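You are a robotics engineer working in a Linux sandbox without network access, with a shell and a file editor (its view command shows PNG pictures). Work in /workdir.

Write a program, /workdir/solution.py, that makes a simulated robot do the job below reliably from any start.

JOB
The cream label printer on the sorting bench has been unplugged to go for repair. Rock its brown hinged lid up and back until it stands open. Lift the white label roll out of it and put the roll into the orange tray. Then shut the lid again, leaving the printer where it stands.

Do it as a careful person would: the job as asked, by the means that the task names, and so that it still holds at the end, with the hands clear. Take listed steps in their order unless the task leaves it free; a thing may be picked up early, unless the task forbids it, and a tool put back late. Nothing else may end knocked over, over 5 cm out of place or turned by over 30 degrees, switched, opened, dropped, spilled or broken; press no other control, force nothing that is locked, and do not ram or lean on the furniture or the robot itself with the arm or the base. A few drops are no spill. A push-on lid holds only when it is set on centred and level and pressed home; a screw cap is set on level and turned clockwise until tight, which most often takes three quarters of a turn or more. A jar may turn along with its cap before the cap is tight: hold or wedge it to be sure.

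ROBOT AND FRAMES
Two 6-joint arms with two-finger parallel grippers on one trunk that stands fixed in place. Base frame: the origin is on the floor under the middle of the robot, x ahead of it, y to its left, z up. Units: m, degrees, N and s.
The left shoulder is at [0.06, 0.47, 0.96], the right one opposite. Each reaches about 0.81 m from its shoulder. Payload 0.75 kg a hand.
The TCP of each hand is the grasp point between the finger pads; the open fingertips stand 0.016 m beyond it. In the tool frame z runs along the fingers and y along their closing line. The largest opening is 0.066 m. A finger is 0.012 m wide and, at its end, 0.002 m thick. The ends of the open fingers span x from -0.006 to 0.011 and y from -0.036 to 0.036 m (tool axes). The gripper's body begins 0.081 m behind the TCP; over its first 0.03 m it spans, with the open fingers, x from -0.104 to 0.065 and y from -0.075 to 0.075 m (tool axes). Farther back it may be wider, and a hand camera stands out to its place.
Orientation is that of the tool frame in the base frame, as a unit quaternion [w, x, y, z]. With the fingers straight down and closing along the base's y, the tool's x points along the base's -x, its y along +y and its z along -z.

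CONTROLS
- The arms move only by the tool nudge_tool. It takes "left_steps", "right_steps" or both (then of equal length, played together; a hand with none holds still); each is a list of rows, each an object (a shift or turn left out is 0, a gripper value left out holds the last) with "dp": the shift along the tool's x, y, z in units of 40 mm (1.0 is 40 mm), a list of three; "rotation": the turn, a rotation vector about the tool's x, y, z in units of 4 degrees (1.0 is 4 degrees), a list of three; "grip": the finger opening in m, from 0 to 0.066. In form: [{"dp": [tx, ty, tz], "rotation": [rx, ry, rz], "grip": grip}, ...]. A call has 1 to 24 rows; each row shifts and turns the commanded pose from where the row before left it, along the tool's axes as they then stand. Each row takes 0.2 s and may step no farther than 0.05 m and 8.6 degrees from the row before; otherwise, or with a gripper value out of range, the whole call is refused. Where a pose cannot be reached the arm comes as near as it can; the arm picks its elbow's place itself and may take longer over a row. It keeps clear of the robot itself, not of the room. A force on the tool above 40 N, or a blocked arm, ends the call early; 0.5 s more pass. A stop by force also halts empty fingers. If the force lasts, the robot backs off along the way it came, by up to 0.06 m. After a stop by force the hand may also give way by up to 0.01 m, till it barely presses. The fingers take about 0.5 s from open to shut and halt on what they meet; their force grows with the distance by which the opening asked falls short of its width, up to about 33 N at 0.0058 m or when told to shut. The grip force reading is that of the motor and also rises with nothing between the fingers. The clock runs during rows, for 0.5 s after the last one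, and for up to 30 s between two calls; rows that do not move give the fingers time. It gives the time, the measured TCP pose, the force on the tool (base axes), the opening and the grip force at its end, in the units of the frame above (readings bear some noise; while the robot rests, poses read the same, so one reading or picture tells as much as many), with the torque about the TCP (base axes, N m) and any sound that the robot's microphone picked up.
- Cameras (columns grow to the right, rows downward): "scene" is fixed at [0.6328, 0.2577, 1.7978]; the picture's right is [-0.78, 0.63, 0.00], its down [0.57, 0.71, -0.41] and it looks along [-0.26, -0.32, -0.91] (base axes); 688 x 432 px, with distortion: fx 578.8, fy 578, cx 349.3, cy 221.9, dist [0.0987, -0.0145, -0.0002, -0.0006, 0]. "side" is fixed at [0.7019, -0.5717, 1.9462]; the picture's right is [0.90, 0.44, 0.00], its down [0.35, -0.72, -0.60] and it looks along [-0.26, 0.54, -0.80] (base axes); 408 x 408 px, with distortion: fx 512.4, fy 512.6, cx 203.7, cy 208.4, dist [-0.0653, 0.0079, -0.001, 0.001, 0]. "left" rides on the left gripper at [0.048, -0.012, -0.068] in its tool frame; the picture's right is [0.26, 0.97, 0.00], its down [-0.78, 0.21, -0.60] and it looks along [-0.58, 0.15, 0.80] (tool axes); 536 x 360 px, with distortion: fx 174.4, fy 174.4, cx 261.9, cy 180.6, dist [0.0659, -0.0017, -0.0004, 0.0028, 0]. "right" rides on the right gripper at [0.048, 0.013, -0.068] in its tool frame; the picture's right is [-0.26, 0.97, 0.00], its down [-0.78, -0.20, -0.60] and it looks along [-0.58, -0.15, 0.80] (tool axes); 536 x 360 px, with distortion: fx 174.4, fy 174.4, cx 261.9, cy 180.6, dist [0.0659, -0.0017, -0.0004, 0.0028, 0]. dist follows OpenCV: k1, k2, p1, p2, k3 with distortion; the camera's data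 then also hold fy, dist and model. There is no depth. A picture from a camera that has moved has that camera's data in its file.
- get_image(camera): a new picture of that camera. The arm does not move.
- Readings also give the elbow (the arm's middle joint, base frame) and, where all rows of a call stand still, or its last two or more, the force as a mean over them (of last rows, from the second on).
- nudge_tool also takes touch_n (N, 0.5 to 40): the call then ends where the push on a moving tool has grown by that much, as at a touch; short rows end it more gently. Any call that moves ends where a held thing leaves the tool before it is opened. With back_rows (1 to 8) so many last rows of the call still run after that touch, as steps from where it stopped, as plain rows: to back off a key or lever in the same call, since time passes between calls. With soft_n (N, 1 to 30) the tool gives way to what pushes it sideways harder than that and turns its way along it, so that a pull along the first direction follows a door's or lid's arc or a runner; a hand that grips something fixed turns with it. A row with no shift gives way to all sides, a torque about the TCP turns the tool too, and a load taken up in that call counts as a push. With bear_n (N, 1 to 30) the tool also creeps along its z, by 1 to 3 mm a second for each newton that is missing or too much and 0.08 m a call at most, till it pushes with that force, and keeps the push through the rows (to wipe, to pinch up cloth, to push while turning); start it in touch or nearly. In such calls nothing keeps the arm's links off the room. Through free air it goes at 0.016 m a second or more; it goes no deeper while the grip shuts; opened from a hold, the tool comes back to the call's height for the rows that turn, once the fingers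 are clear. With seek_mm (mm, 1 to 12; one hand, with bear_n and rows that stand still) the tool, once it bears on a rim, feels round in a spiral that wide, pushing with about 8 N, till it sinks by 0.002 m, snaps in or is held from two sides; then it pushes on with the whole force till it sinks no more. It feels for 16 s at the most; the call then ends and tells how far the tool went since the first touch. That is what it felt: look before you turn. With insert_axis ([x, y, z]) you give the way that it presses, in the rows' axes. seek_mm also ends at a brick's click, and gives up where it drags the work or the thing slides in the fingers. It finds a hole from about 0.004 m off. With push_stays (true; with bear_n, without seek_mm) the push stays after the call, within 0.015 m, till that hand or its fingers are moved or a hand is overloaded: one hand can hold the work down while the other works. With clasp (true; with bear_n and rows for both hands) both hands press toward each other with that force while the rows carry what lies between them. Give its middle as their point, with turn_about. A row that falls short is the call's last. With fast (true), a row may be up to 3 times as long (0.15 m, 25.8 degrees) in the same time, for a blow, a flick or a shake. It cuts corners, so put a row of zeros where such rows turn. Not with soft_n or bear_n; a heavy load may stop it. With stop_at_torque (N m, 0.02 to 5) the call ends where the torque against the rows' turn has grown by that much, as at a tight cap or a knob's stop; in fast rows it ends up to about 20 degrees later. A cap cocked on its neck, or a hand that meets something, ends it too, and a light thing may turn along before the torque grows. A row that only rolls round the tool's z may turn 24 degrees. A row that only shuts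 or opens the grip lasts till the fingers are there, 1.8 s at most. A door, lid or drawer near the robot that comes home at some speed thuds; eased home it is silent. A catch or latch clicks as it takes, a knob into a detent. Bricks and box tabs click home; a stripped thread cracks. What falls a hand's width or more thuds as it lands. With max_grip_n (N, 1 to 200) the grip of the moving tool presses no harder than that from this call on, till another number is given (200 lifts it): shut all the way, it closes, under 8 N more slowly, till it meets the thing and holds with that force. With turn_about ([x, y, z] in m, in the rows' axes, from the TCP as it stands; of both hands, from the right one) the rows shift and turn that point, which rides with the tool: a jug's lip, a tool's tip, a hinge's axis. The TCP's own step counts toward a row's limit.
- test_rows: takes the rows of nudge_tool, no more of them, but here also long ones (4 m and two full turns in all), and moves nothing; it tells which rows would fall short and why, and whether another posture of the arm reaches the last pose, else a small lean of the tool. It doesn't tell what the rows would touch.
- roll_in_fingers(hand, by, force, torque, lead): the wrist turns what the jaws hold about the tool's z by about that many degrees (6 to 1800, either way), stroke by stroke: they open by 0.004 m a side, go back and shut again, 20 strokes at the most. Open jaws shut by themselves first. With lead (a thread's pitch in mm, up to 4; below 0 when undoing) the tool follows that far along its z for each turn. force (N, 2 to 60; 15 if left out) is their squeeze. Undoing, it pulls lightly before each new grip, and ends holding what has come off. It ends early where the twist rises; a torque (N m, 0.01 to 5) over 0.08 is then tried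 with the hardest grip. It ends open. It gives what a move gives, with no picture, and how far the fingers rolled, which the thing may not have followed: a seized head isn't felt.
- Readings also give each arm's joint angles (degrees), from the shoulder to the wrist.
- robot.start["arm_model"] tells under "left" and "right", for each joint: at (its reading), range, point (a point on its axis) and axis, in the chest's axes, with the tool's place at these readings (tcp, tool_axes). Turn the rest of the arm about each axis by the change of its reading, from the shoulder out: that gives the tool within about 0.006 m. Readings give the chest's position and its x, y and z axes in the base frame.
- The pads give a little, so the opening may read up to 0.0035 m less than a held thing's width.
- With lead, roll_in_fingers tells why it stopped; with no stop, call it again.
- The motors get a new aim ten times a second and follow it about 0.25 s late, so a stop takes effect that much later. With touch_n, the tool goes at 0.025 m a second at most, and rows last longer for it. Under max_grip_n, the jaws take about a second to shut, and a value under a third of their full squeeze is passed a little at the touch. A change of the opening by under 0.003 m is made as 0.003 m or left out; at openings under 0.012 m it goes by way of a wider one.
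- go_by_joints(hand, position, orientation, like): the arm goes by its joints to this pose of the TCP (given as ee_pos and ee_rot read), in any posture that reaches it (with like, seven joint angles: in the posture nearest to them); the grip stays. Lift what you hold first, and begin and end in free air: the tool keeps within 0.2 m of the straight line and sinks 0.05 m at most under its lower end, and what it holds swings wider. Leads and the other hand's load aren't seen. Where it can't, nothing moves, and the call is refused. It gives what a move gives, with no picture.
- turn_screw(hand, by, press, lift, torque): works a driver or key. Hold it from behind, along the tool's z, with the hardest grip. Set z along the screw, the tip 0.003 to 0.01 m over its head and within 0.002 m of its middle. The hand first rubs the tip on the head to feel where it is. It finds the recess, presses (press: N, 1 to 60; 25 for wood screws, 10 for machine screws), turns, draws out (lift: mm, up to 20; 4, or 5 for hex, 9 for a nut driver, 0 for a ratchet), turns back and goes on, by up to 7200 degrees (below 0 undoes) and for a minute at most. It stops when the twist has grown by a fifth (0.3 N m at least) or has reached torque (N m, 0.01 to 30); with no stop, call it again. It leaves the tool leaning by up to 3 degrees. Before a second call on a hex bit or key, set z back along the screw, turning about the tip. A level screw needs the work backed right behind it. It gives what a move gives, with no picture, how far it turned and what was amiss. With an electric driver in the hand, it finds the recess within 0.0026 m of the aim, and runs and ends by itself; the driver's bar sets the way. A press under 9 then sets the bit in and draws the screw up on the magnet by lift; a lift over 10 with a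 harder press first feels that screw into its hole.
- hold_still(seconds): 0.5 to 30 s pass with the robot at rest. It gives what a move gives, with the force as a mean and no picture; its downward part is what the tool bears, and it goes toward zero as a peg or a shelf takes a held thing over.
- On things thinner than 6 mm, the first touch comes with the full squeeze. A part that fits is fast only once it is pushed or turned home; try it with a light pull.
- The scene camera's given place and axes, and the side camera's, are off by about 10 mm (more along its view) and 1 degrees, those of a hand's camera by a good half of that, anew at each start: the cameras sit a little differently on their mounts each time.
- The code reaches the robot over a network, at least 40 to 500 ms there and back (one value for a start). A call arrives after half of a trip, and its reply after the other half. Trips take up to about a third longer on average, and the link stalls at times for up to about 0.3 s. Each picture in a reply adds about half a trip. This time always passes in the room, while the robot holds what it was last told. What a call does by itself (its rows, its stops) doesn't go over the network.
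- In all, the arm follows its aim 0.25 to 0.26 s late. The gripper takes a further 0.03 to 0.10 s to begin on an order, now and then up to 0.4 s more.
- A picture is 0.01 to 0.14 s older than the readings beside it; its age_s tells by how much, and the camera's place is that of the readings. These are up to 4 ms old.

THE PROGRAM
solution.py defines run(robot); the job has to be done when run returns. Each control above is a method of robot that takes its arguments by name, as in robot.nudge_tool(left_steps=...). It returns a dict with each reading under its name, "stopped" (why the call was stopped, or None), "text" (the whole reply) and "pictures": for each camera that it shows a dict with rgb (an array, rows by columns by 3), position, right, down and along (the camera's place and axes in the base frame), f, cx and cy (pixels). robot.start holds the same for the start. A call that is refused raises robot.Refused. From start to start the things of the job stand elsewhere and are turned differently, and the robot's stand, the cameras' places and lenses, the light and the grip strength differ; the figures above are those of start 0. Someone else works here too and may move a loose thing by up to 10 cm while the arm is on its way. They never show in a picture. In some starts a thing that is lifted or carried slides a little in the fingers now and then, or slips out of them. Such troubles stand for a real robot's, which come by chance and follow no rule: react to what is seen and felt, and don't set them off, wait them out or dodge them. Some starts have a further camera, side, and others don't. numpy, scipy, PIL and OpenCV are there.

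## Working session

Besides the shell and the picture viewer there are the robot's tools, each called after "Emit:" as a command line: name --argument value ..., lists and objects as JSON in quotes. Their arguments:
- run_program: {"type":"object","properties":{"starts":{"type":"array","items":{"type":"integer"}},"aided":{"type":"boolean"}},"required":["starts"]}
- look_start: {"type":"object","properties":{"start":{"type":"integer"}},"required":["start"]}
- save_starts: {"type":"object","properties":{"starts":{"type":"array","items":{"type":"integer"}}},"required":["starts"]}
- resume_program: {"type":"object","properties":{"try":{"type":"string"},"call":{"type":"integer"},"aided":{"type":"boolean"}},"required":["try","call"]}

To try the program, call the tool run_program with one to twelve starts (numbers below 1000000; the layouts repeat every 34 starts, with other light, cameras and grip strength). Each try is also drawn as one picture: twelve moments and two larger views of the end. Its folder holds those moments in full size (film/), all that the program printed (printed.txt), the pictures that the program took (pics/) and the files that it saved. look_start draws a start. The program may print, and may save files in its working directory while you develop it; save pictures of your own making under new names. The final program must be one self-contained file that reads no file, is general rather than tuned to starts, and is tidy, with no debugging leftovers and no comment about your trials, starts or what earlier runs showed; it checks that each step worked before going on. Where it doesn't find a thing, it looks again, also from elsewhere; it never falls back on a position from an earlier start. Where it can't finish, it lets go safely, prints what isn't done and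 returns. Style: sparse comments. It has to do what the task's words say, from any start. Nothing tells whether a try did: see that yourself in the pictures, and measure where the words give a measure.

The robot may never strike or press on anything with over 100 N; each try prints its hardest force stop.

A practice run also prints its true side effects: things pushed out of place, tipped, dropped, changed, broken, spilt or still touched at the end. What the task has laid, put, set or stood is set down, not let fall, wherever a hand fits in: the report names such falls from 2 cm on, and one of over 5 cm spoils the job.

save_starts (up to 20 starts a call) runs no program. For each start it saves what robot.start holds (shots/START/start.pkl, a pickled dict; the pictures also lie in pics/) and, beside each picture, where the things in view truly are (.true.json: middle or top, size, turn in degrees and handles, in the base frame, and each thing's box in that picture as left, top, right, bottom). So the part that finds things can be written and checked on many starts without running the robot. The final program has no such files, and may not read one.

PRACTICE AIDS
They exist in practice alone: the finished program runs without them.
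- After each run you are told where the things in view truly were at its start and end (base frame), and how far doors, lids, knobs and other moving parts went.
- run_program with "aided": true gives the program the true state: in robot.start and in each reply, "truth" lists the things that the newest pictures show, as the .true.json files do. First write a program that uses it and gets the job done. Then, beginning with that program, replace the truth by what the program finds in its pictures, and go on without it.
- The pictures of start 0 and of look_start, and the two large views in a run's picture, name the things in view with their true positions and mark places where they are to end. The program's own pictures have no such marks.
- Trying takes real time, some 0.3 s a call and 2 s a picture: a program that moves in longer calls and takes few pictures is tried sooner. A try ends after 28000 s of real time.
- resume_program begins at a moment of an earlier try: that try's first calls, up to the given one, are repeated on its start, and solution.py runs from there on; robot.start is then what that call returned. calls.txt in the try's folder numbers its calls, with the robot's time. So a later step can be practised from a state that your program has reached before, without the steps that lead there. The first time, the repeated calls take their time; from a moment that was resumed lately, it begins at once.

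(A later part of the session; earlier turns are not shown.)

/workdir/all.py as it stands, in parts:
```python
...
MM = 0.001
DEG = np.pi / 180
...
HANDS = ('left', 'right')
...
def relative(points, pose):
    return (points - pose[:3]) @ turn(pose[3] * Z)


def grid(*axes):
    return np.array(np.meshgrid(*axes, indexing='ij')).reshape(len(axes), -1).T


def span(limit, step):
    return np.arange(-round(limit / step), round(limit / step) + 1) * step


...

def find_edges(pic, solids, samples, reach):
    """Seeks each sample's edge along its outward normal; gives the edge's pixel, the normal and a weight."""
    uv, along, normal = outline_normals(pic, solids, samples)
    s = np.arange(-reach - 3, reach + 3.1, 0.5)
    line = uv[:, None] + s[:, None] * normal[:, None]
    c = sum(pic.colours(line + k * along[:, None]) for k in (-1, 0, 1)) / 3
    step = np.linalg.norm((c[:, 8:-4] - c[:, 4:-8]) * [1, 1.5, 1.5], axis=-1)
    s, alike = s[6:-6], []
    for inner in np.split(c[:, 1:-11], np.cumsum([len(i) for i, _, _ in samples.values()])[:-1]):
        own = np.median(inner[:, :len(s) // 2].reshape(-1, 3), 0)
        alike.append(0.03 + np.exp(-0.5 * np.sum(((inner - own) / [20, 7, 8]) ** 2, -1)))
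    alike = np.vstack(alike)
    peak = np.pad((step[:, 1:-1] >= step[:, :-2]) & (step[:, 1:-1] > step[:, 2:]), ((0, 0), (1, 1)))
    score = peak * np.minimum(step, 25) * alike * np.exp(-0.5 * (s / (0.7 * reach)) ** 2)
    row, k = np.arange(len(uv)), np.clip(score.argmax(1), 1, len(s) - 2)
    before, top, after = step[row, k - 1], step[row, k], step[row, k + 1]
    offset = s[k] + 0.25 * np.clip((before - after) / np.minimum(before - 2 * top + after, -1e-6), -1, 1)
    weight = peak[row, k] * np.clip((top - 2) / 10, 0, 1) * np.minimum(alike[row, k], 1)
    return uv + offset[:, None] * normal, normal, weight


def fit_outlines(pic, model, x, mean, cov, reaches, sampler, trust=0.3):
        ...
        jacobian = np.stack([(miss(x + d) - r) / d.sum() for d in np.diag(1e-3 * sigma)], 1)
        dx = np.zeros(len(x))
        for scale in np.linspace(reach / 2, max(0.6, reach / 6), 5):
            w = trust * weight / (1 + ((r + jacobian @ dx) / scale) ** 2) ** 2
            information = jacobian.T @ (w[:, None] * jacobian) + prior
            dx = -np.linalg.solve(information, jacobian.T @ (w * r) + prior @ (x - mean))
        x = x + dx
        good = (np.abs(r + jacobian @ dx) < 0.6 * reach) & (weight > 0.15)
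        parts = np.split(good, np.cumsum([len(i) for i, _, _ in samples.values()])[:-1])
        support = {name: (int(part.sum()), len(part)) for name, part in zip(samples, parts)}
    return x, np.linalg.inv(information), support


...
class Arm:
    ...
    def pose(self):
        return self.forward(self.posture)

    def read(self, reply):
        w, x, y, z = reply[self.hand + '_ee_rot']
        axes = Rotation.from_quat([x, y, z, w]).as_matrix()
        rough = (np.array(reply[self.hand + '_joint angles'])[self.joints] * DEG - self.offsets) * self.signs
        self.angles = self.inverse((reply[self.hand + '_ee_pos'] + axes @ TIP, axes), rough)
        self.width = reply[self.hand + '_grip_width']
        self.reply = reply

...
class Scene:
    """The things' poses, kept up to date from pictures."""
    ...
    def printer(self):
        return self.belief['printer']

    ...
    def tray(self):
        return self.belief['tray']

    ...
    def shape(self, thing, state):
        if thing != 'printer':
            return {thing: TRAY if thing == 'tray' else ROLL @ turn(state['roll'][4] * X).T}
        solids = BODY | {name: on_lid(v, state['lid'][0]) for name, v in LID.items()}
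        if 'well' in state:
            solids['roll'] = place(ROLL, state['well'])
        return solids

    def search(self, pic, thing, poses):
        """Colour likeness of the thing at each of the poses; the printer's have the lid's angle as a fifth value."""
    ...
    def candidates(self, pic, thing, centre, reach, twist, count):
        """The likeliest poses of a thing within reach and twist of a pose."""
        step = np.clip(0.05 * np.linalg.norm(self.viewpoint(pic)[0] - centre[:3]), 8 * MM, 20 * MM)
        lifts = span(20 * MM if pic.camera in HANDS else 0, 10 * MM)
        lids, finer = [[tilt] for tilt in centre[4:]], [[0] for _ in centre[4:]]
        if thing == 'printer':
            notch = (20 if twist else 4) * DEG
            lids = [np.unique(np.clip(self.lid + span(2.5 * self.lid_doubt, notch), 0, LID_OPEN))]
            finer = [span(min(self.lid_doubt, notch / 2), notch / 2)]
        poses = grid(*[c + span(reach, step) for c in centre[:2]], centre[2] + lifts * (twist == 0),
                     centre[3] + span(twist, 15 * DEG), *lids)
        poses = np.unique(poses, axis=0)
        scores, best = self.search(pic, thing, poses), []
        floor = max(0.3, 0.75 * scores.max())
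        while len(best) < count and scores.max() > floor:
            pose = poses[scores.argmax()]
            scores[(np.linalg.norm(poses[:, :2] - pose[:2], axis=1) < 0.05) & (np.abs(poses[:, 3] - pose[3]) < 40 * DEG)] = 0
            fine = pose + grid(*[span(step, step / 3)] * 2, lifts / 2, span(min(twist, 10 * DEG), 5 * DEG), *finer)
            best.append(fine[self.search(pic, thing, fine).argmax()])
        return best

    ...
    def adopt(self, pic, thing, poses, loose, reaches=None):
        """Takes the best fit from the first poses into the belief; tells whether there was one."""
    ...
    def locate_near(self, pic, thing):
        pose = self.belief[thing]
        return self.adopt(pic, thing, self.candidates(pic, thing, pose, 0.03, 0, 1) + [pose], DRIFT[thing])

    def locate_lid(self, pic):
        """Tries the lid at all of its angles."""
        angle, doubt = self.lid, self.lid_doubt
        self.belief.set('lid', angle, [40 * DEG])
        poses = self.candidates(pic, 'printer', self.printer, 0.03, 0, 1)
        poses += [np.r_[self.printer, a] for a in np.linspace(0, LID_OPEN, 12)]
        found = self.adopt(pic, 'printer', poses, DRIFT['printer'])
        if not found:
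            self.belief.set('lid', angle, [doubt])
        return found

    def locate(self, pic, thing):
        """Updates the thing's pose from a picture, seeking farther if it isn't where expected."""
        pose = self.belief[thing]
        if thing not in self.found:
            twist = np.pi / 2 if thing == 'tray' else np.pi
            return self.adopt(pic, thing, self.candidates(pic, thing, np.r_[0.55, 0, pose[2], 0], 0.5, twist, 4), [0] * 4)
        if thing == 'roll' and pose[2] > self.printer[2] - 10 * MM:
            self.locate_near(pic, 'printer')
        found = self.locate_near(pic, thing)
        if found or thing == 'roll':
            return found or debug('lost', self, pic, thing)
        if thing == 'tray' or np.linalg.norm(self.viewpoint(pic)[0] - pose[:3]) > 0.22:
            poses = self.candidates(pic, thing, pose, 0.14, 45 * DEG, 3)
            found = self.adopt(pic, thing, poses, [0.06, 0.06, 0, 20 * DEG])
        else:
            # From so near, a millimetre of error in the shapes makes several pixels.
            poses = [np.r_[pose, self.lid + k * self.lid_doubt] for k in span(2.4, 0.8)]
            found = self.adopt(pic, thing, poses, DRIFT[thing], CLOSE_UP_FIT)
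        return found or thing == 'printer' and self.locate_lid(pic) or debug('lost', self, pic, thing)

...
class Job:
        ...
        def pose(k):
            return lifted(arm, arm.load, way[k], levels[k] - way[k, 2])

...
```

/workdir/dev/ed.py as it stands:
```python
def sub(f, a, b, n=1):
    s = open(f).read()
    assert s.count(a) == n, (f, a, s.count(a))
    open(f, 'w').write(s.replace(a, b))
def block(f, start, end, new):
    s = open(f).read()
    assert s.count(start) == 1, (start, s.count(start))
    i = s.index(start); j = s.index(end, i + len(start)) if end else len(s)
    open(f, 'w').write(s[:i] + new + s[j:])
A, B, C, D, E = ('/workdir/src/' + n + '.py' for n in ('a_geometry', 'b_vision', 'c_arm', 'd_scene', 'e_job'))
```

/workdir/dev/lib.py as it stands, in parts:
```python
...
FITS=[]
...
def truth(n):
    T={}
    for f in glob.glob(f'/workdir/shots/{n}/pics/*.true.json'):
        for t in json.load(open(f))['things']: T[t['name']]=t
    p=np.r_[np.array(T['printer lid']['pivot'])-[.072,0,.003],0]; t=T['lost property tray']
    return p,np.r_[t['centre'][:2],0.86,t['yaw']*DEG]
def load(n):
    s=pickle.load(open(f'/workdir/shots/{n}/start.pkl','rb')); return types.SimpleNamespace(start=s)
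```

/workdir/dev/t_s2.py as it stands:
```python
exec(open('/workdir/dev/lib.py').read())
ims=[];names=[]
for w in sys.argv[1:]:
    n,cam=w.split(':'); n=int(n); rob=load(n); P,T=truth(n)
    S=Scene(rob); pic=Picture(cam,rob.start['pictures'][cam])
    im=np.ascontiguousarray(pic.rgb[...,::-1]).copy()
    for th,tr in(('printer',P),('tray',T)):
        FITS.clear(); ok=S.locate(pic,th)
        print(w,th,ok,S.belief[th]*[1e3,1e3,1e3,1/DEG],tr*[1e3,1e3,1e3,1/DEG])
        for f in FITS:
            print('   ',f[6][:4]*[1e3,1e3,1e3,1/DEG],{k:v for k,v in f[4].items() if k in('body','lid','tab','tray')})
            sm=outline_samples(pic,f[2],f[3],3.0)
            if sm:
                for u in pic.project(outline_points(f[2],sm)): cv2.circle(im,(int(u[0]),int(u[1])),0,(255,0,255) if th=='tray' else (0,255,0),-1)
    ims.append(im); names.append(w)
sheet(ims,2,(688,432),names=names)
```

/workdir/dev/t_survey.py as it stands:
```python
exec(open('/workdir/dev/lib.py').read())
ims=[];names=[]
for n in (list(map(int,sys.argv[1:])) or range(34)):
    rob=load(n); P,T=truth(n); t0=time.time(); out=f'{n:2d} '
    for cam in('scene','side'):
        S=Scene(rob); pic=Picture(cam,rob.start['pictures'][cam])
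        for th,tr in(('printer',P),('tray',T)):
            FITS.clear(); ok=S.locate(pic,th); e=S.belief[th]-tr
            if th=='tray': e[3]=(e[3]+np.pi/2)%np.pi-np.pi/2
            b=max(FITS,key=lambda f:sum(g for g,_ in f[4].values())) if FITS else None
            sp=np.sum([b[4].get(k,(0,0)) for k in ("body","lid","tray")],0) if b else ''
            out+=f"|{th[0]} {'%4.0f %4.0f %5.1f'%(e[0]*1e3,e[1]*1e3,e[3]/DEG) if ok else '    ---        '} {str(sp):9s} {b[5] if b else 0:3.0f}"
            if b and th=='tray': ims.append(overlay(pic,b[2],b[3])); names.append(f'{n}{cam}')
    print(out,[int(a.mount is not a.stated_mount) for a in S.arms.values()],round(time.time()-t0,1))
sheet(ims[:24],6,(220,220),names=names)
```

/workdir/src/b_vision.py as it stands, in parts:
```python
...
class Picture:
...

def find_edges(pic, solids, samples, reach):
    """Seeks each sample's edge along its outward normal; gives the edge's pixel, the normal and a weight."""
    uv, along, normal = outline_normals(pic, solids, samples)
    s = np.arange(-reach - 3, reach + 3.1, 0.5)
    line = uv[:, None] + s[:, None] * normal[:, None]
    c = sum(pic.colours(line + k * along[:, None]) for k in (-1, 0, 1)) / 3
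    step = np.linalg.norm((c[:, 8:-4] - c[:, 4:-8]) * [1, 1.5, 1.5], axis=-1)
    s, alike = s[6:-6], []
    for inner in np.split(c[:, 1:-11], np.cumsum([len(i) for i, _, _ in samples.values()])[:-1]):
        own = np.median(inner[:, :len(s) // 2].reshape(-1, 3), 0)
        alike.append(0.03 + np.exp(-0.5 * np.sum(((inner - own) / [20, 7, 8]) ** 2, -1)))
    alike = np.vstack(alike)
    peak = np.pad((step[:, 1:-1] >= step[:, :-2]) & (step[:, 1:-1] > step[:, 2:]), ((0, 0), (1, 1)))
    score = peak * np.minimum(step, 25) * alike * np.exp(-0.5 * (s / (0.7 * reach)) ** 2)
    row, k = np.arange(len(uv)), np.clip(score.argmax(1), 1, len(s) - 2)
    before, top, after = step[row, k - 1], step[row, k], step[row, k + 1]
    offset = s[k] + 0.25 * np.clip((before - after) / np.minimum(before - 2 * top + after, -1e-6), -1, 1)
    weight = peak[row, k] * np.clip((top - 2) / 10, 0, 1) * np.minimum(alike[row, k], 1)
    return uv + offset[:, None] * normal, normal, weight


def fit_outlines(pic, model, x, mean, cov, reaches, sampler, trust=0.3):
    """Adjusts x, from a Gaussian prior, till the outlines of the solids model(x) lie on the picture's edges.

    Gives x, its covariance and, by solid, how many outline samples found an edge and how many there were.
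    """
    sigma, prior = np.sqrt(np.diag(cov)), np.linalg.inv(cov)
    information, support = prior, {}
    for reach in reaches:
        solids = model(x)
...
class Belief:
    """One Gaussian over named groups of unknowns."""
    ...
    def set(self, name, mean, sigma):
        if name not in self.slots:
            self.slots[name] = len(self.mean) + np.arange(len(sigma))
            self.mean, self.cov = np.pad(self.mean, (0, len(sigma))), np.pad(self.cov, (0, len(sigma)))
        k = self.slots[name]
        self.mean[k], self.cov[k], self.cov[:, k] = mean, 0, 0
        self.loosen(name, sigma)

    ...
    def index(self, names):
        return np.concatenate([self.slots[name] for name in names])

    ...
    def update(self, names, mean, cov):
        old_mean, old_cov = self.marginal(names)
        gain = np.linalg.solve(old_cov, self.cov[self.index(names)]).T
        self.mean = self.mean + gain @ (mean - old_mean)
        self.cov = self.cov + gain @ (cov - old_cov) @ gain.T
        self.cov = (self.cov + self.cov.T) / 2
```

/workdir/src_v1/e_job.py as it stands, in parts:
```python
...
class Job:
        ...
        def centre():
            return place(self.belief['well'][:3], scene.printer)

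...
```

View /workdir/pics/a.jpg

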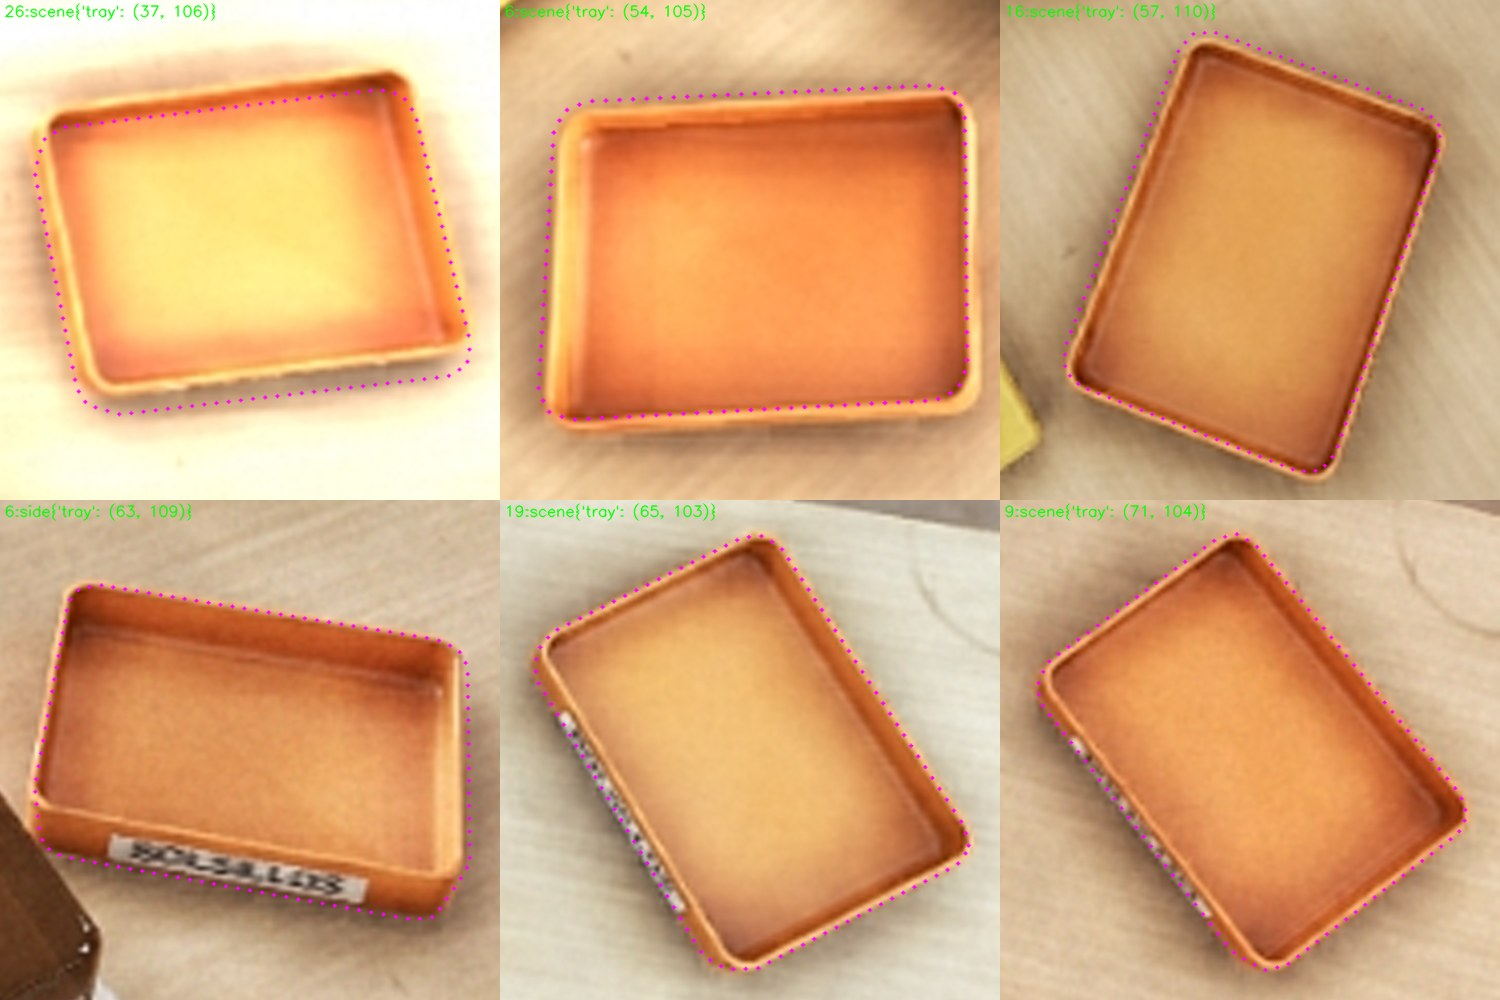

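```bash
cd /workdir && cat > dev/t_tray.py <<'EOF'
exec(open('/workdir/dev/t_askew.py').read().split("if __name__")[0])
import copy
S0 = Scene(load(0))
def states(pattern, thing):
    for d in sorted(sum((glob.glob('/workdir/runs/' + p) for p in pattern.split(',')), [])):
        if not os.path.exists(d + '/states.pkl'): continue
        LOG, PICS = pickle.load(open(d + '/log.pkl', 'rb')); ST = pickle.load(open(d + '/states.pkl', 'rb'))
        for st in ST:
            if not isinstance(st['centre'], str) or st['centre'] != thing: continue
            if '021_start245' in d and st['n'] > 8: continue
            S = copy.copy(S0); S.belief = Belief(); vars(S.belief).update(copy.deepcopy(st['belief'])); S.found = set(st['found'])
            S.arms = {h: copy.copy(m) for h, m in S0.arms.items()}
            for h, m in S.arms.items(): vars(m).update(st['arms'][h]); m.belief = S.belief
            yield os.path.basename(d), st['n'], S, Picture(*PICS[st['n']])
if __name__ == '__main__':
    cache = '/tmp/tray_cases.pkl'
    if not os.path.exists(cache):
        cases = []
        for n in range(34):
            rob = load(n); P, T = truth(n); S1 = Scene(rob)
            for cam in ('scene', 'side'):
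                S = copy.copy(S1); S.belief = copy.deepcopy(S1.belief); S.found = set(); S.robot = None
                S.arms = {h: copy.copy(m) for h, m in S1.arms.items()}
                for m in S.arms.values(): m.belief = S.belief; m.robot = None; m.reply = None
                pic = Picture(cam, rob.start['pictures'][cam])
                S.belief.set('printer', P, [0.1 * MM] * 3 + [0.01 * DEG]); S.found.add('printer')
                if S.locate_near(pic, 'printer'): cases.append((f'{n}:{cam}', S, pic, T, P))
        for name, n, S, pic in states('020*,021*', 'tray'):
            if 'tray' not in S.found: continue
            S.robot = None
            for m in S.arms.values(): m.robot = None; m.reply = None
            P, T = truth(int(name.split('start')[1]) % 34)
            cases.append((f'{name[-3:]}/{n}:{pic.camera}', S, pic, T, P))
        pickle.dump(cases, open(cache, 'wb'))
    cases = pickle.load(open(cache, 'rb'))
    if sys.argv[1:]: exec(open(sys.argv[1]).read())
    rows = []; ims = []; names = []
    for name, S, pic, T, P in cases:
        FITS.clear(); ok = S.locate(pic, 'tray')
        e = relative(S.tray[:3], S.printer) - relative(T[:3], P); yaw = (S.tray[3] - S.printer[3] - T[3] + np.pi / 2) % np.pi - np.pi / 2
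        g, t = S.support.get('tray', (0, 1)) if ok else max((f[4].get('tray', (0, 1)) for f in FITS))
        rows.append((name, bool(ok), np.linalg.norm(e[:2]) * 1e3, abs(yaw) / DEG, g, t, len(FITS), pic.camera in HANDS, '/' in name))
    for label, sel in (('start', [r for r in rows if not r[8]]), ('later fixed', [r for r in rows if r[8] and not r[7]]), ('hand', [r for r in rows if r[7]])):
        good = [r for r in sel if r[1]]
        print(label, len(sel), 'lost', [(r[0], r[4], r[5]) for r in sel if not r[1]], 'err', np.percentile([r[2] for r in good], [50, 90, 100]), 'yaw', np.percentile([r[3] for r in good], [50, 90, 100]),
              'share', 100 * np.percentile([r[4] / r[5] for r in good], [0, 10, 50]), 'worst', [(r[0], round(r[2]), r[4], r[5]) for r in sorted(good, key=lambda r: -r[2])[:3]])
EOF
time python dev/t_tray.py
cat > /tmp/v1.py <<'EOF'
CODE = open('/workdir/src/b_vision.py').read()
i = CODE.index('def find_edges'); j = CODE.index('def fit_outlines')
exec(CODE[i:j].replace("    s, alike = s[6:-6], []\n", "    if 'tray' in samples: step = np.maximum((c[:, 4:-8] - c[:, 8:-4]) @ [0, 0.8, 1.3] - 4, 0)\n    s, alike = s[6:-6], []\n"))
EOF
cat > /tmp/v2.py <<'EOF'
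CODE = open('/workdir/src/b_vision.py').read()
i = CODE.index('def find_edges'); j = CODE.index('def fit_outlines')
exec(CODE[i:j].replace("    s, alike = s[6:-6], []\n", "    if 'tray' in samples: step = np.maximum((c[:, 4:-8] - c[:, 8:-4]) @ [0, 0.8, 1.3] - 4, 0)\n    s, alike = s[6:-6], []\n").replace("alike = np.vstack(alike)", "alike = np.vstack(alike)\n    if 'tray' in samples: alike[:] = 1"))
EOF
(python dev/t_tray.py /tmp/v1.py > /tmp/o1 &  python dev/t_tray.py /tmp/v2.py > /tmp/o2; wait); cat /tmp/o1 /tmp/o2
```

```text
start 68 lost [] err [  2.5   3.9 245.3] yaw [0.3 0.9 4.6] share [44.4 73.3 92.5] worst [('26:scene', 245, 28, 63), ('24:scene', 5, 89, 91), ('19:side', 5, 51, 66)]
later fixed 82 lost [('238/33:scene', 11, 11), ('238/34:side', 24, 24)] err [3.1 4.7 6.9] yaw [0.2 1.  1.5] share [47.9 66.9 89.3] worst [('245/3:side', 7, 63, 81), ('211/21:side', 6, 29, 32), ('211/21:side', 6, 29, 32)]
hand 20 lost [] err [2.8 3.5 3.9] yaw [0.2 0.7 1. ] share [47.6 50.2 78.6] worst [('211/31:left', 4, 86, 128), ('211/32:left', 4, 78, 146), ('231/30:left', 4, 60, 66)]
start 68 lost [] err [1.8 3.6 4.8] yaw [0.3 0.6 1.1] share [48.1 78.6 97.1] worst [('24:scene', 5, 91, 91), ('26:scene', 5, 51, 106), ('19:side', 5, 48, 66)]
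later fixed 82 lost [('238/33:scene', 11, 11), ('238/34:side', 24, 24)] err [3.2 4.6 6.2] yaw [0.2 1.  1.3] share [62.1 66.  90.6] worst [('245/3:side', 6, 65, 81), ('211/21:side', 6, 29, 32), ('211/21:side', 6, 29, 32)]
hand 20 lost [] err [2.9 3.5 4.3] yaw [0.2 0.8 1. ] share [47.6 56.4 85.1] worst [('211/31:left', 4, 104, 133), ('211/32:left', 4, 69, 145), ('231/30:left', 3, 65, 66)]
start 68 lost [] err [1.9 3.6 4.6] yaw [0.3 0.7 1. ] share [63.5 80.3 96.6] worst [('19:side', 5, 48, 66), ('24:scene', 5, 91, 91), ('6:scene', 5, 89, 105)]
later fixed 82 lost [('238/33:scene', 11, 11), ('238/34:side', 24, 24)] err [3.2 4.5 6.4] yaw [0.2 1.  1.4] share [62.9 66.  89.9] worst [('245/3:side', 6, 64, 81), ('211/21:side', 6, 29, 32), ('211/21:side', 6, 29, 32)]
hand 20 lost [] err [2.8 3.6 4.2] yaw [0.1 0.7 0.9] share [56.7 82.3 86.7] worst [('211/31:left', 4, 116, 133), ('211/32:left', 4, 130, 151), ('211/34:left', 4, 105, 122)]
real	1m15.884s
user	1m11.310s
sys	0m3.816s
```

```bash
cd /workdir && cat > /tmp/e4.py <<'EOF'
exec(open('/workdir/dev/ed.py').read())
sub(B, """    step = np.linalg.norm((c[:, 8:-4] - c[:, 4:-8]) * [1, 1.5, 1.5], axis=-1)
    s, alike = s[6:-6], []
    for inner in np.split(c[:, 1:-11], np.cumsum([len(i) for i, _, _ in samples.values()])[:-1]):
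        own = np.median(inner[:, :len(s) // 2].reshape(-1, 3), 0)
        alike.append(0.03 + np.exp(-0.5 * np.sum(((inner - own) / [20, 7, 8]) ** 2, -1)))
    alike = np.vstack(alike)
""", """    s, fall = s[6:-6], c[:, 4:-8] - c[:, 8:-4]
    if 'tray' in samples:
        # The tray's rim is lighter than its walls, so only the fall in colour tells its outer edge.
        step = np.maximum(fall @ [0, 0.8, 1.3] - 4, 0)
        alike = np.ones_like(step)
    else:
        step = np.linalg.norm(fall * [1, 1.5, 1.5], axis=-1)
        alike = np.vstack([own_colour(inner) for inner in by_solid(c[:, 1:-11], samples)])
""")
sub(B, "def find_edges(", '''def by_solid(values, samples):
    return np.split(values, np.cumsum([len(i) for i, _, _ in samples.values()])[:-1])


def own_colour(lines):
    """How much the colours on lines that run out of a solid resemble those of the lines' inner halves."""
    own = np.median(lines[:, :lines.shape[1] // 2].reshape(-1, 3), 0)
    return 0.03 + np.exp(-0.5 * np.sum(((lines - own) / [20, 7, 8]) ** 2, -1))


def find_edges(''')
sub(B, """        parts = np.split(good, np.cumsum([len(i) for i, _, _ in samples.values()])[:-1])
        support = {name: (int(part.sum()), len(part)) for name, part in zip(samples, parts)}
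""", """        support = {name: (int(part.sum()), len(part)) for name, part in zip(samples, by_solid(good, samples))}
""")
EOF
python /tmp/e4.py; cat > dev/t_s4.py <<'EOF'
exec(open('/workdir/dev/lib.py').read())
if sys.argv[2:]: exec(open(sys.argv[2]).read())
for n in eval(sys.argv[1]):
    rob=load(n); P,T=truth(n); S=Scene(rob); out=f'{n:2d}'
    for cam in('scene','side'):
        pic=Picture(cam,rob.start['pictures'][cam])
        poses=grid(0.55+span(0.5,0.02),span(0.5,0.02),[P[2]],span(np.pi,15*DEG),[0])
        sc=S.search(pic,'printer',poses)
        near=(np.linalg.norm(poses[:,:2]-P[:2],axis=1)<0.04)&(np.abs(poses[:,3])<20*DEG)
        other=(np.linalg.norm(poses[:,:2]-P[:2],axis=1)>0.07)|(np.abs(poses[:,3])>45*DEG)
        on=poses[:,0]>0.33
        k=np.where(other&on,sc,0).argmax()
        out+=' | %s true %.2f other %.2f on bench %.2f %s'%(cam,sc[near].max(),sc[other].max(),sc[k],(poses[k,:4]*[1e3,1e3,0,1/DEG]).round()[[0,1,3]])
    print(out)
EOF
(python dev/t_s4.py 'range(17)' > /tmp/o1 & python dev/t_s4.py 'range(17,34)' > /tmp/o2; wait); cat /tmp/o1 /tmp/o2; python dev/t_s2.py 8:side 12:side 24:side 25:side 29:side 7:scene > /dev/null
```

```text
 0 | scene true 0.55 other 0.66 on bench 0.51 [ 830. -380.  -15.] | side true 0.65 other 0.57 on bench 0.44 [ 610. -120.  105.]
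 1 | scene true 0.81 other 0.58 on bench 0.51 [ 730. -200.   30.] | side true 0.62 other 0.60 on bench 0.60 [ 330. -460.  -15.]
 2 | scene true 0.54 other 0.56 on bench 0.50 [650. -40. 180.] | side true 0.81 other 0.56 on bench 0.56 [ 890. -300.    0.]
 3 | scene true 0.76 other 0.59 on bench 0.59 [ 490. -400.  120.] | side true 0.65 other 0.53 on bench 0.43 [430.  40.  90.]
 4 | scene true 0.80 other 0.65 on bench 0.65 [ 990. -140.  180.] | side true 0.71 other 0.59 on bench 0.58 [ 350. -280.    0.]
 5 | scene true 0.69 other 0.46 on bench 0.44 [430. 260.  15.] | side true 0.52 other 0.58 on bench 0.58 [ 690. -360.  -60.]
 6 | scene true 0.77 other 0.61 on bench 0.55 [1030.  420.  120.] | side true 0.75 other 0.67 on bench 0.67 [ 330. -240.    0.]
 7 | scene true 0.48 other 0.56 on bench 0.51 [610. 220. 150.] | side true 0.75 other 0.55 on bench 0.47 [910. 240.  90.]
 8 | scene true 0.56 other 0.55 on bench 0.53 [ 650. -120.  165.] | side true 0.50 other 0.61 on bench 0.61 [ 790. -500.  -60.]
 9 | scene true 0.57 other 0.59 on bench 0.54 [ 850. -220.    0.] | side true 0.68 other 0.59 on bench 0.59 [ 810. -320.  -30.]
10 | scene true 0.72 other 0.61 on bench 0.54 [990.   0. -45.] | side true 0.58 other 0.62 on bench 0.62 [ 350. -300.    0.]
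11 | scene true 0.69 other 0.68 on bench 0.68 [990. 320.  60.] | side true 0.74 other 0.66 on bench 0.61 [ 330. -240.    0.]
12 | scene true 0.73 other 0.65 on bench 0.65 [ 830. -340.    0.] | side true 0.54 other 0.59 on bench 0.57 [950. 220.  60.]
13 | scene true 0.67 other 0.62 on bench 0.53 [530. 220. 150.] | side true 0.66 other 0.57 on bench 0.55 [930. 220.  90.]
14 | scene true 0.61 other 0.65 on bench 0.46 [ 550.  340. -180.] | side true 0.61 other 0.62 on bench 0.62 [ 350. -320.    0.]
15 | scene true 0.63 other 0.53 on bench 0.50 [490. 260. -60.] | side true 0.66 other 0.59 on bench 0.59 [ 350. -380.  -30.]
16 | scene true 0.55 other 0.49 on bench 0.48 [ 590.  140. -150.] | side true 0.66 other 0.63 on bench 0.63 [ 330. -420.    0.]
17 | scene true 0.78 other 0.65 on bench 0.65 [990. 320.  60.] | side true 0.62 other 0.63 on bench 0.63 [ 330. -400.  -45.]
18 | scene true 0.68 other 0.60 on bench 0.60 [ 970. -100.  135.] | side true 0.56 other 0.61 on bench 0.61 [ 750. -340.  -60.]
19 | scene true 0.61 other 0.54 on bench 0.50 [ 630.  -60. -165.] | side true 0.66 other 0.51 on bench 0.47 [930. 220.  60.]
20 | scene true 0.59 other 0.65 on bench 0.44 [450. 180. 120.] | side true 0.71 other 0.50 on bench 0.49 [330. -40.   0.]
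21 | scene true 0.75 other 0.55 on bench 0.50 [970. 400.  60.] | side true 0.54 other 0.59 on bench 0.59 [ 810. -480.  -45.]
22 | scene true 0.69 other 0.61 on bench 0.61 [ 850. -280.  -15.] | side true 0.58 other 0.55 on bench 0.44 [530. 180.  90.]
23 | scene true 0.82 other 0.49 on bench 0.45 [ 870. -100.   30.] | side true 0.60 other 0.58 on bench 0.58 [ 610. -380.  -90.]
24 | scene true 0.68 other 0.62 on bench 0.62 [ 990. -300.  180.] | side true 0.52 other 0.61 on bench 0.59 [ 330. -380.    0.]
25 | scene true 0.65 other 0.52 on bench 0.52 [ 730. -360.  -45.] | side true 0.62 other 0.76 on bench 0.76 [930. 280. 165.]
26 | scene true 0.84 other 0.53 on bench 0.53 [ 770. -300.  -30.] | side true 0.71 other 0.67 on bench 0.67 [ 950.  300. -180.]
27 | scene true 0.75 other 0.53 on bench 0.53 [ 710. -140.   30.] | side true 0.67 other 0.63 on bench 0.54 [1050.  260.   15.]
28 | scene true 0.66 other 0.54 on bench 0.50 [1030.  220.   45.] | side true 0.64 other 0.61 on bench 0.55 [ 590.  -80. -180.]
29 | scene true 0.60 other 0.51 on bench 0.45 [610. -20. 105.] | side true 0.50 other 0.60 on bench 0.60 [ 810. -280.  -15.]
30 | scene true 0.78 other 0.58 on bench 0.58 [430. 340. -90.] | side true 0.62 other 0.55 on bench 0.55 [ 710. -340.  -90.]
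31 | scene true 0.66 other 0.66 on bench 0.66 [ 390. -300.  -90.] | side true 0.56 other 0.62 on bench 0.50 [ 330. -460.  -30.]
32 | scene true 0.71 other 0.60 on bench 0.53 [610. -20. 165.] | side true 0.52 other 0.60 on bench 0.60 [ 370. -500.  -30.]
33 | scene true 0.59 other 0.56 on bench 0.51 [ 810. -260.  -15.] | side true 0.65 other 0.52 on bench 0.46 [590. -40. 120.]
```

View /workdir/pics/a.jpg

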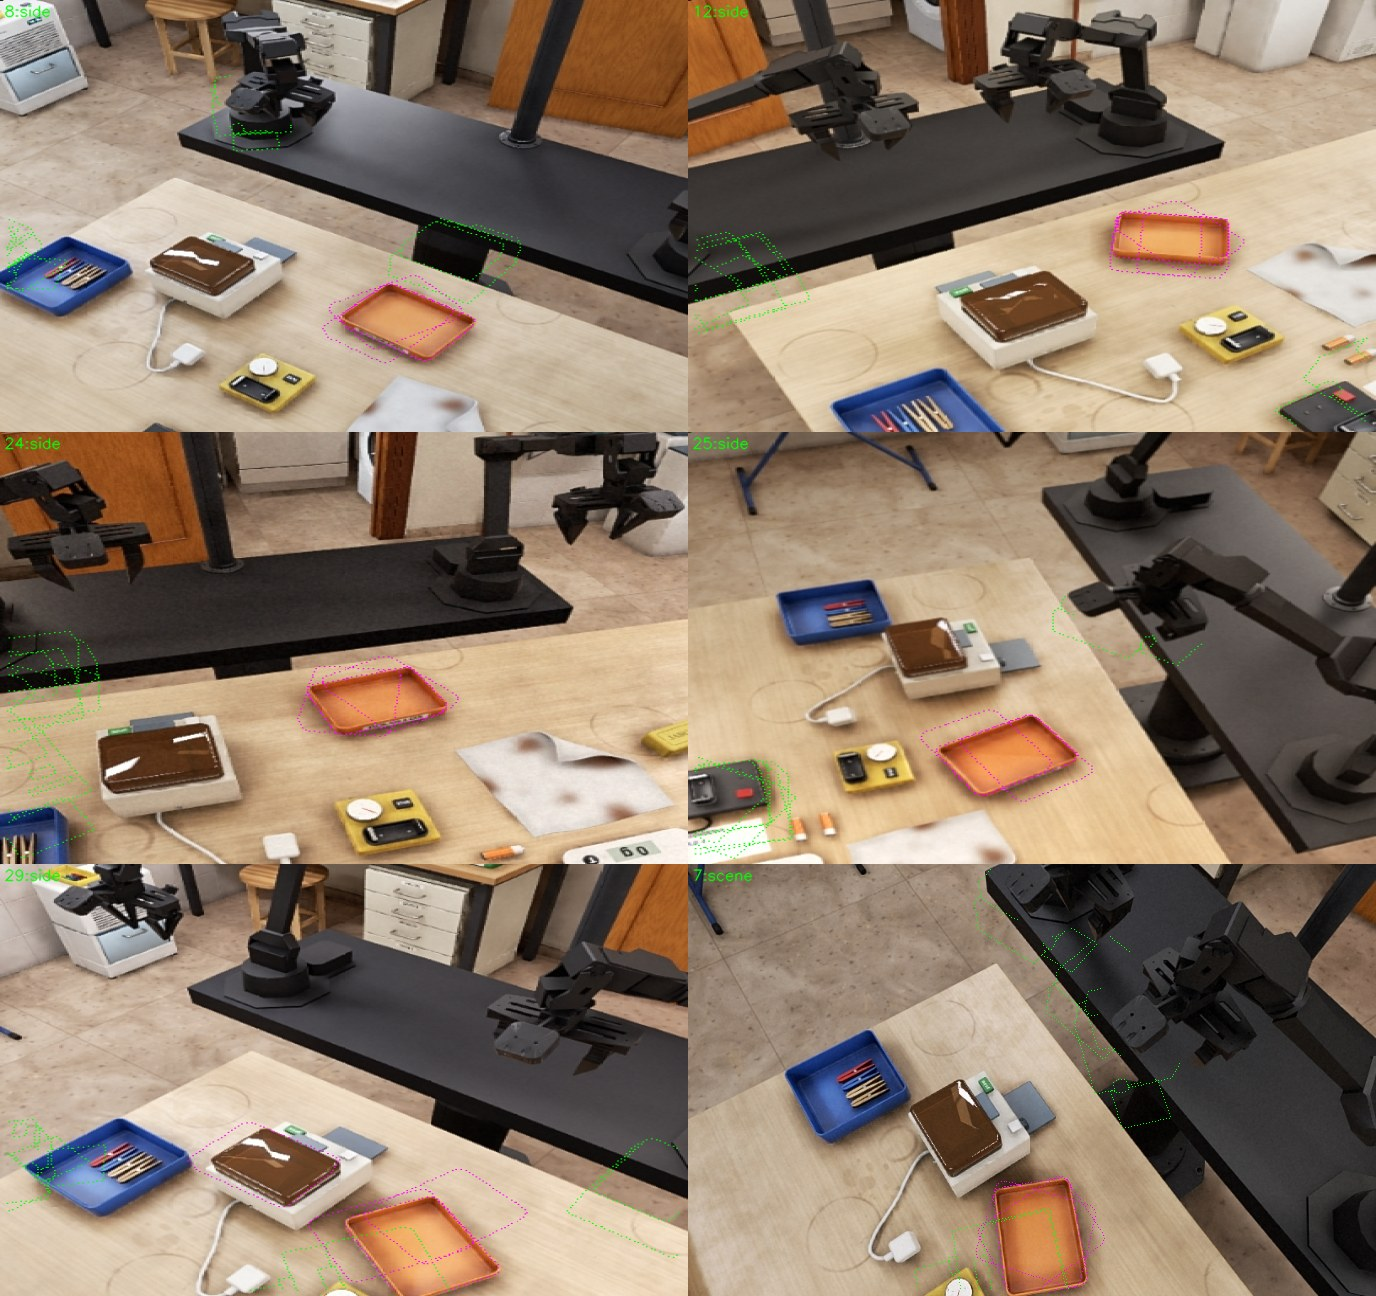

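```bash
cd /workdir && cat > /tmp/e5.py <<'EOF'
exec(open('/workdir/dev/ed.py').read())
sub(D, '"""The likeliest poses of a thing within reach and twist of a pose."""', '"""The likeliest poses of a thing within reach (along x and y) and twist of a pose."""')
sub(D, "poses = grid(*[c + span(reach, step) for c in centre[:2]], centre[2]", "poses = grid(centre[0] + span(reach[0], step), centre[1] + span(reach[1], step), centre[2]")
sub(D, "floor = max(0.3, 0.75 * scores.max())", "floor = max(0.3, 0.6 * scores.max())")
sub(D, "self.candidates(pic, thing, pose, 0.03, 0, 1)", "self.candidates(pic, thing, pose, (0.03, 0.03), 0, 1)")
sub(D, "self.candidates(pic, 'printer', self.printer, 0.03, 0, 1)", "self.candidates(pic, 'printer', self.printer, (0.03, 0.03), 0, 1)")
sub(D, "self.candidates(pic, thing, pose, 0.14, 45 * DEG, 3)", "self.candidates(pic, thing, pose, (0.14, 0.14), 45 * DEG, 4)")
sub(D, """            twist = np.pi / 2 if thing == 'tray' else np.pi
            return self.adopt(pic, thing, self.candidates(pic, thing, np.r_[0.55, 0, pose[2], 0], 0.5, twist, 4), [0] * 4)
""", """            twist, count = (np.pi / 2, 5) if thing == 'tray' else (np.pi, 14)
            poses = self.candidates(pic, thing, np.r_[0.53, 0, pose[2], 0], (0.24, 0.46), twist, count)
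            return self.adopt(pic, thing, poses, np.zeros(4))
""")
EOF
python /tmp/e5.py; sed -i "s/^sheet(ims.*//" dev/t_survey.py; (python dev/t_survey.py $(seq 0 16) > /tmp/o1 & python dev/t_survey.py $(seq 17 33) > /tmp/o2; wait); cat /tmp/o1 /tmp/o2
```

```text
 0 |p   -4   -0  -0.7 [205 209]   1|t   -1    0  -0.6 [95 96]     0|p    2   -1   0.1 [143 151]   1|t    2   -1   0.5 [73 73]     0 [1, 1] 8.1
 1 |p    8   -1   0.0 [120 152]   3|t    8   -0  -0.3 [75 75]     0|p  -15    8   0.1 [119 136]   1|t  -14    8  -0.2 [58 72]     0 [1, 1] 7.1
 2 |p   -7   -4  -0.0 [241 244]   1|t   -6   -5   0.3 [122 122]   1|p   -5   -8   0.6 [103 107]   0|t   -8  -10   1.0 [51 51]     1 [1, 1] 6.6
 3 |p    3   -5  -0.6 [205 215]   1|t    8   -5  -1.2 [ 98 115]   0|p   -7    7   0.3 [168 169]   1|t   -9    5  -0.1 [78 78]     0 [1, 1] 5.8
 4 |p    5   -0   0.8 [102 116]   1|t   -1   -3   0.9 [84 84]     0|p    7    1  -0.3 [186 205]   0|t   10    1   0.0 [80 82]     0 [1, 1] 6.6
 5 |p   20    4   0.1 [148 156]   1|t   20    5   0.4 [63 79]     0|p   -1   -6   0.1 [156 161]   1|t   -0   -4  -0.1 [99 99]     0 [1, 1] 7.0
 6 |p    4   -4  -0.0 [123 132]   0|t    3    0  -0.8 [ 88 105]   0|p   12   -7  -0.2 [199 214]   1|t   15   -7  -0.4 [ 79 109]   0 [1, 1] 6.4
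 7 |p   -9    3  -0.4 [191 196]   2|t   -7    3  -0.9 [108 108]   0|p    4  -12   0.3 [142 151]   0|t    4  -15  -0.4 [51 66]     0 [1, 1] 6.5
 8 |p    3   11  -0.6 [204 223]   0|t    7   11  -0.7 [105 106]   1|p    2   -9   0.7 [115 125]   1|t    2   -7   0.7 [60 74]     1 [1, 1] 10.0
 9 |p   -1    3   1.0 [189 197]   2|t   -4   -2   0.7 [ 83 104]   0|p    6   -7   0.3 [119 126]   0|t    5   -6  -0.2 [75 75]     0 [1, 1] 9.8
10 |p   -1  -10  -1.0 [171 173]   5|t    5   -6  -1.2 [114 122]   0|p   -4   -4   0.5 [194 200]   1|t   -7   -5   0.9 [78 98]     0 [1, 1] 6.8
11 |p   -4    2  -0.3 [125 139]   1|t   -2    3  -0.5 [111 111]   0|p   -3   -2   0.1 [204 222]   3|t   -3   -3   0.0 [90 94]     0 [1, 1] 8.5
12 |p   -4    1  -0.2 [185 203]   1|t   -2   -0  -0.0 [119 119]   0|p   -3    2  -0.4 [149 155]   0|t   -1    2  -0.8 [69 71]     0 [1, 1] 8.6
13 |p    6   10   0.7 [199 205]   1|t    3   10   0.9 [89 99]     0|p    7   -6  -0.1 [145 150]   1|t    9   -8   0.2 [58 72]     0 [1, 1] 7.8
14 |p   -5    3   0.5 [129 146]   1|t   -4    3  -0.0 [83 86]     0|p    1    0  -0.0 [192 198]   0|t    2    0   0.1 [ 96 102]   0 [1, 1] 10.3
15 |p   -2   -1  -0.5 [195 200]   1|t    1    2  -0.4 [105 119]   0|p    2   -1   0.0 [128 136]   0|t    3    1   0.6 [70 73]     0 [1, 1] 7.6
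16 |p   11    2   0.4 [174 182]   1|t    9    2  -0.1 [110 110]   0|p    7    3  -0.5 [142 148]   1|t   12    2  -0.9 [73 73]     0 [1, 1] 8.8
17 |p  -11   -2   0.0 [173 176]   1|t  -12   -3  -0.2 [86 87]     1|p    4   -2  -0.7 [148 169]   1|t    9   -4  -1.2 [60 74]     0 [1, 1] 7.0
18 |p   -2   -3  -0.6 [127 143]   3|t    0   -4  -0.7 [59 59]     0|p   -6   -3  -0.2 [141 149]   1|t   -3   -2  -0.4 [87 88]     0 [1, 1] 8.0
19 |p   -1    7   1.3 [185 197]   1|t   -9    4   1.5 [ 83 103]   0|p   -3   -0  -0.2 [142 150]   0|t   -5   -4   0.2 [48 66]     0 [1, 1] 7.9
20 |p  -14   -5  -0.2 [180 197]   1|t  -13   -6  -0.3 [103 105]   0|p    0    0  -0.3 [125 141]   1|t    3   -1  -0.3 [65 65]     0 [1, 1] 9.2
21 |p    8    6  -0.5 [169 173]   1|t   11    6  -0.2 [77 79]     0|p   -3   -6   0.2 [109 127]   1|t   -3   -6   0.3 [70 70]     0 [1, 1] 7.2
22 |p   11   -6   1.3 [149 151]   1|t    7  -10   1.1 [100 100]   0|p  -10   10  -0.6 [121 135]   1|t   -6   10  -0.7 [51 61]     1 [1, 1] 7.8
23 |p   21   -1   0.8 [149 155]   1|t   18   -4   0.3 [77 79]     1|p   -5   -2  -0.6 [162 174]   1|t   -1    1  -1.2 [ 75 100]   0 [1, 1] 6.1
24 |p    4   12   1.6 [ 99 102]   2|t   -6    8   1.5 [91 91]     0|p   -0   -5   0.2 [157 183]   1|t    2   -7  -0.4 [61 75]     1 [1, 1] 9.4
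25 |p   -6   -6   0.2 [181 199]   2|t   -6   -9  -0.3 [102 102]   0|p    1   -9   0.2 [109 125]   0|t    3   -7  -0.5 [69 78]     0 [1, 1] 8.5
26 |p  -14    1   0.4 [195 206]   2|t  -15   -1   0.9 [ 98 106]   1|p  -11    4  -0.4 [ 92 114]   0|t   -9    7  -0.6 [72 72]     1 [1, 1] 4.1
27 |p   -4  -12  -0.4 [183 188]   1|t   -1  -14  -0.1 [101 103]   1|p    1   -5   0.2 [118 127]   0|t    1   -4   0.2 [77 77]     1 [1, 1] 5.8
28 |p    5    2   0.3 [166 170]   1|t    5   -0   0.0 [84 84]     0|p    5   -5  -0.3 [197 207]   1|t    7   -8  -0.1 [68 81]     0 [1, 1] 7.8
29 |p    6    5  -0.1 [175 191]   1|t    6    3  -0.5 [105 106]   1|p    3   10   0.0 [142 155]   1|t    4   12  -0.6 [80 83]     1 [1, 1] 9.6
30 |p   12   -4  -0.7 [129 132]   1|t   16   -2  -0.6 [64 72]     1|p    2   -2  -0.2 [148 158]   0|t    3    0  -0.0 [90 94]     1 [1, 1] 7.5
31 |p  -17   -5   0.2 [123 129]   1|t  -21   -4  -0.2 [ 72 104]   0|p   -2    0  -0.3 [144 153]   1|t   -1    0   0.1 [65 67]     0 [1, 1] 10.0
32 |p   -5    7   0.9 [210 218]   1|t   -6    4   1.1 [ 96 106]   0|p   22   22  -1.1 [108 122]   1|t   27   24  -0.4 [46 56]     0 [1, 1] 7.1
33 |p    1    2  -0.7 [200 211]   1|t    5    2  -0.5 [105 107]   0|p    8   -3  -0.1 [115 121]   1|t    8   -5   0.5 [58 59]     0 [1, 1] 7.5
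```

Emit:
save_starts --starts '[300,301,302,303,304,305,306,307,308,309,310,311,312,313,314,315,316,317,318,319]'

```text
shots/300: start.pkl, pics/000_scene.true.json, pics/000_right.true.json, pics/000_left.true.json, pics/000_side.true.json
shots/301: start.pkl, pics/000_scene.true.json, pics/000_right.true.json, pics/000_left.true.json, pics/000_side.true.json
shots/302: start.pkl, pics/000_scene.true.json, pics/000_right.true.json, pics/000_left.true.json, pics/000_side.true.json
shots/303: start.pkl, pics/000_scene.true.json, pics/000_right.true.json, pics/000_left.true.json, pics/000_side.true.json
shots/304: start.pkl, pics/000_scene.true.json, pics/000_right.true.json, pics/000_left.true.json, pics/000_side.true.json
shots/305: start.pkl, pics/000_scene.true.json, pics/000_right.true.json, pics/000_left.true.json, pics/000_side.true.json
shots/306: start.pkl, pics/000_scene.true.json, pics/000_right.true.json, pics/000_left.true.json, pics/000_side.true.json
shots/307: start.pkl, pics/000_scene.true.json, pics/000_right.true.json, pics/000_left.true.json, pics/000_side.true.json
shots/308: start.pkl, pics/000_scene.true.json, pics/000_right.true.json, pics/000_left.true.json, pics/000_side.true.json
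shots/309: start.pkl, pics/000_scene.true.json, pics/000_right.true.json, pics/000_left.true.json, pics/000_side.true.json
shots/310: start.pkl, pics/000_scene.true.json, pics/000_right.true.json, pics/000_left.true.json, pics/000_side.true.json
shots/311: start.pkl, pics/000_scene.true.json, pics/000_right.true.json, pics/000_left.true.json, pics/000_side.true.json
shots/312: start.pkl, pics/000_scene.true.json, pics/000_right.true.json, pics/000_left.true.json, pics/000_side.true.json
shots/313: start.pkl, pics/000_scene.true.json, pics/000_right.true.json, pics/000_left.true.json, pics/000_side.true.json
shots/314: start.pkl, pics/000_scene.true.json, pics/000_right.true.json, pics/000_left.true.json, pics/000_side.true.json
shots/315: start.pkl, pics/000_scene.true.json, pics/000_right.true.json, pics/000_left.true.json, pics/000_side.true.json
shots/316: start.pkl, pics/000_scene.true.json, pics/000_right.true.json, pics/000_left.true.json, pics/000_side.true.json
shots/317: start.pkl, pics/000_scene.true.json, pics/000_right.true.json, pics/000_left.true.json, pics/000_side.true.json
shots/318: start.pkl, pics/000_scene.true.json, pics/000_right.true.json, pics/000_left.true.json, pics/000_side.true.json
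shots/319: start.pkl, pics/000_scene.true.json, pics/000_right.true.json, pics/000_left.true.json, pics/000_side.true.json
```

Emit:
save_starts --starts '[320,321,322,323,324,325,326,327,328,329,330,331,332,333,334,335,336,337,338,339]'

```text
shots/320: start.pkl, pics/000_scene.true.json, pics/000_right.true.json, pics/000_left.true.json, pics/000_side.true.json
shots/321: start.pkl, pics/000_scene.true.json, pics/000_right.true.json, pics/000_left.true.json, pics/000_side.true.json
shots/322: start.pkl, pics/000_scene.true.json, pics/000_right.true.json, pics/000_left.true.json, pics/000_side.true.json
shots/323: start.pkl, pics/000_scene.true.json, pics/000_right.true.json, pics/000_left.true.json, pics/000_side.true.json
shots/324: start.pkl, pics/000_scene.true.json, pics/000_right.true.json, pics/000_left.true.json, pics/000_side.true.json
shots/325: start.pkl, pics/000_scene.true.json, pics/000_right.true.json, pics/000_left.true.json, pics/000_side.true.json
shots/326: start.pkl, pics/000_scene.true.json, pics/000_right.true.json, pics/000_left.true.json, pics/000_side.true.json
shots/327: start.pkl, pics/000_scene.true.json, pics/000_right.true.json, pics/000_left.true.json, pics/000_side.true.json
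shots/328: start.pkl, pics/000_scene.true.json, pics/000_right.true.json, pics/000_left.true.json, pics/000_side.true.json
shots/329: start.pkl, pics/000_scene.true.json, pics/000_right.true.json, pics/000_left.true.json, pics/000_side.true.json
shots/330: start.pkl, pics/000_scene.true.json, pics/000_right.true.json, pics/000_left.true.json, pics/000_side.true.json
shots/331: start.pkl, pics/000_scene.true.json, pics/000_right.true.json, pics/000_left.true.json, pics/000_side.true.json
shots/332: start.pkl, pics/000_scene.true.json, pics/000_right.true.json, pics/000_left.true.json, pics/000_side.true.json
shots/333: start.pkl, pics/000_scene.true.json, pics/000_right.true.json, pics/000_left.true.json, pics/000_side.true.json
shots/334: start.pkl, pics/000_scene.true.json, pics/000_right.true.json, pics/000_left.true.json, pics/000_side.true.json
shots/335: start.pkl, pics/000_scene.true.json, pics/000_right.true.json, pics/000_left.true.json, pics/000_side.true.json
shots/336: start.pkl, pics/000_scene.true.json, pics/000_right.true.json, pics/000_left.true.json, pics/000_side.true.json
shots/337: start.pkl, pics/000_scene.true.json, pics/000_right.true.json, pics/000_left.true.json, pics/000_side.true.json
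shots/338: start.pkl, pics/000_scene.true.json, pics/000_right.true.json, pics/000_left.true.json, pics/000_side.true.json
shots/339: start.pkl, pics/000_scene.true.json, pics/000_right.true.json, pics/000_left.true.json, pics/000_side.true.json
```

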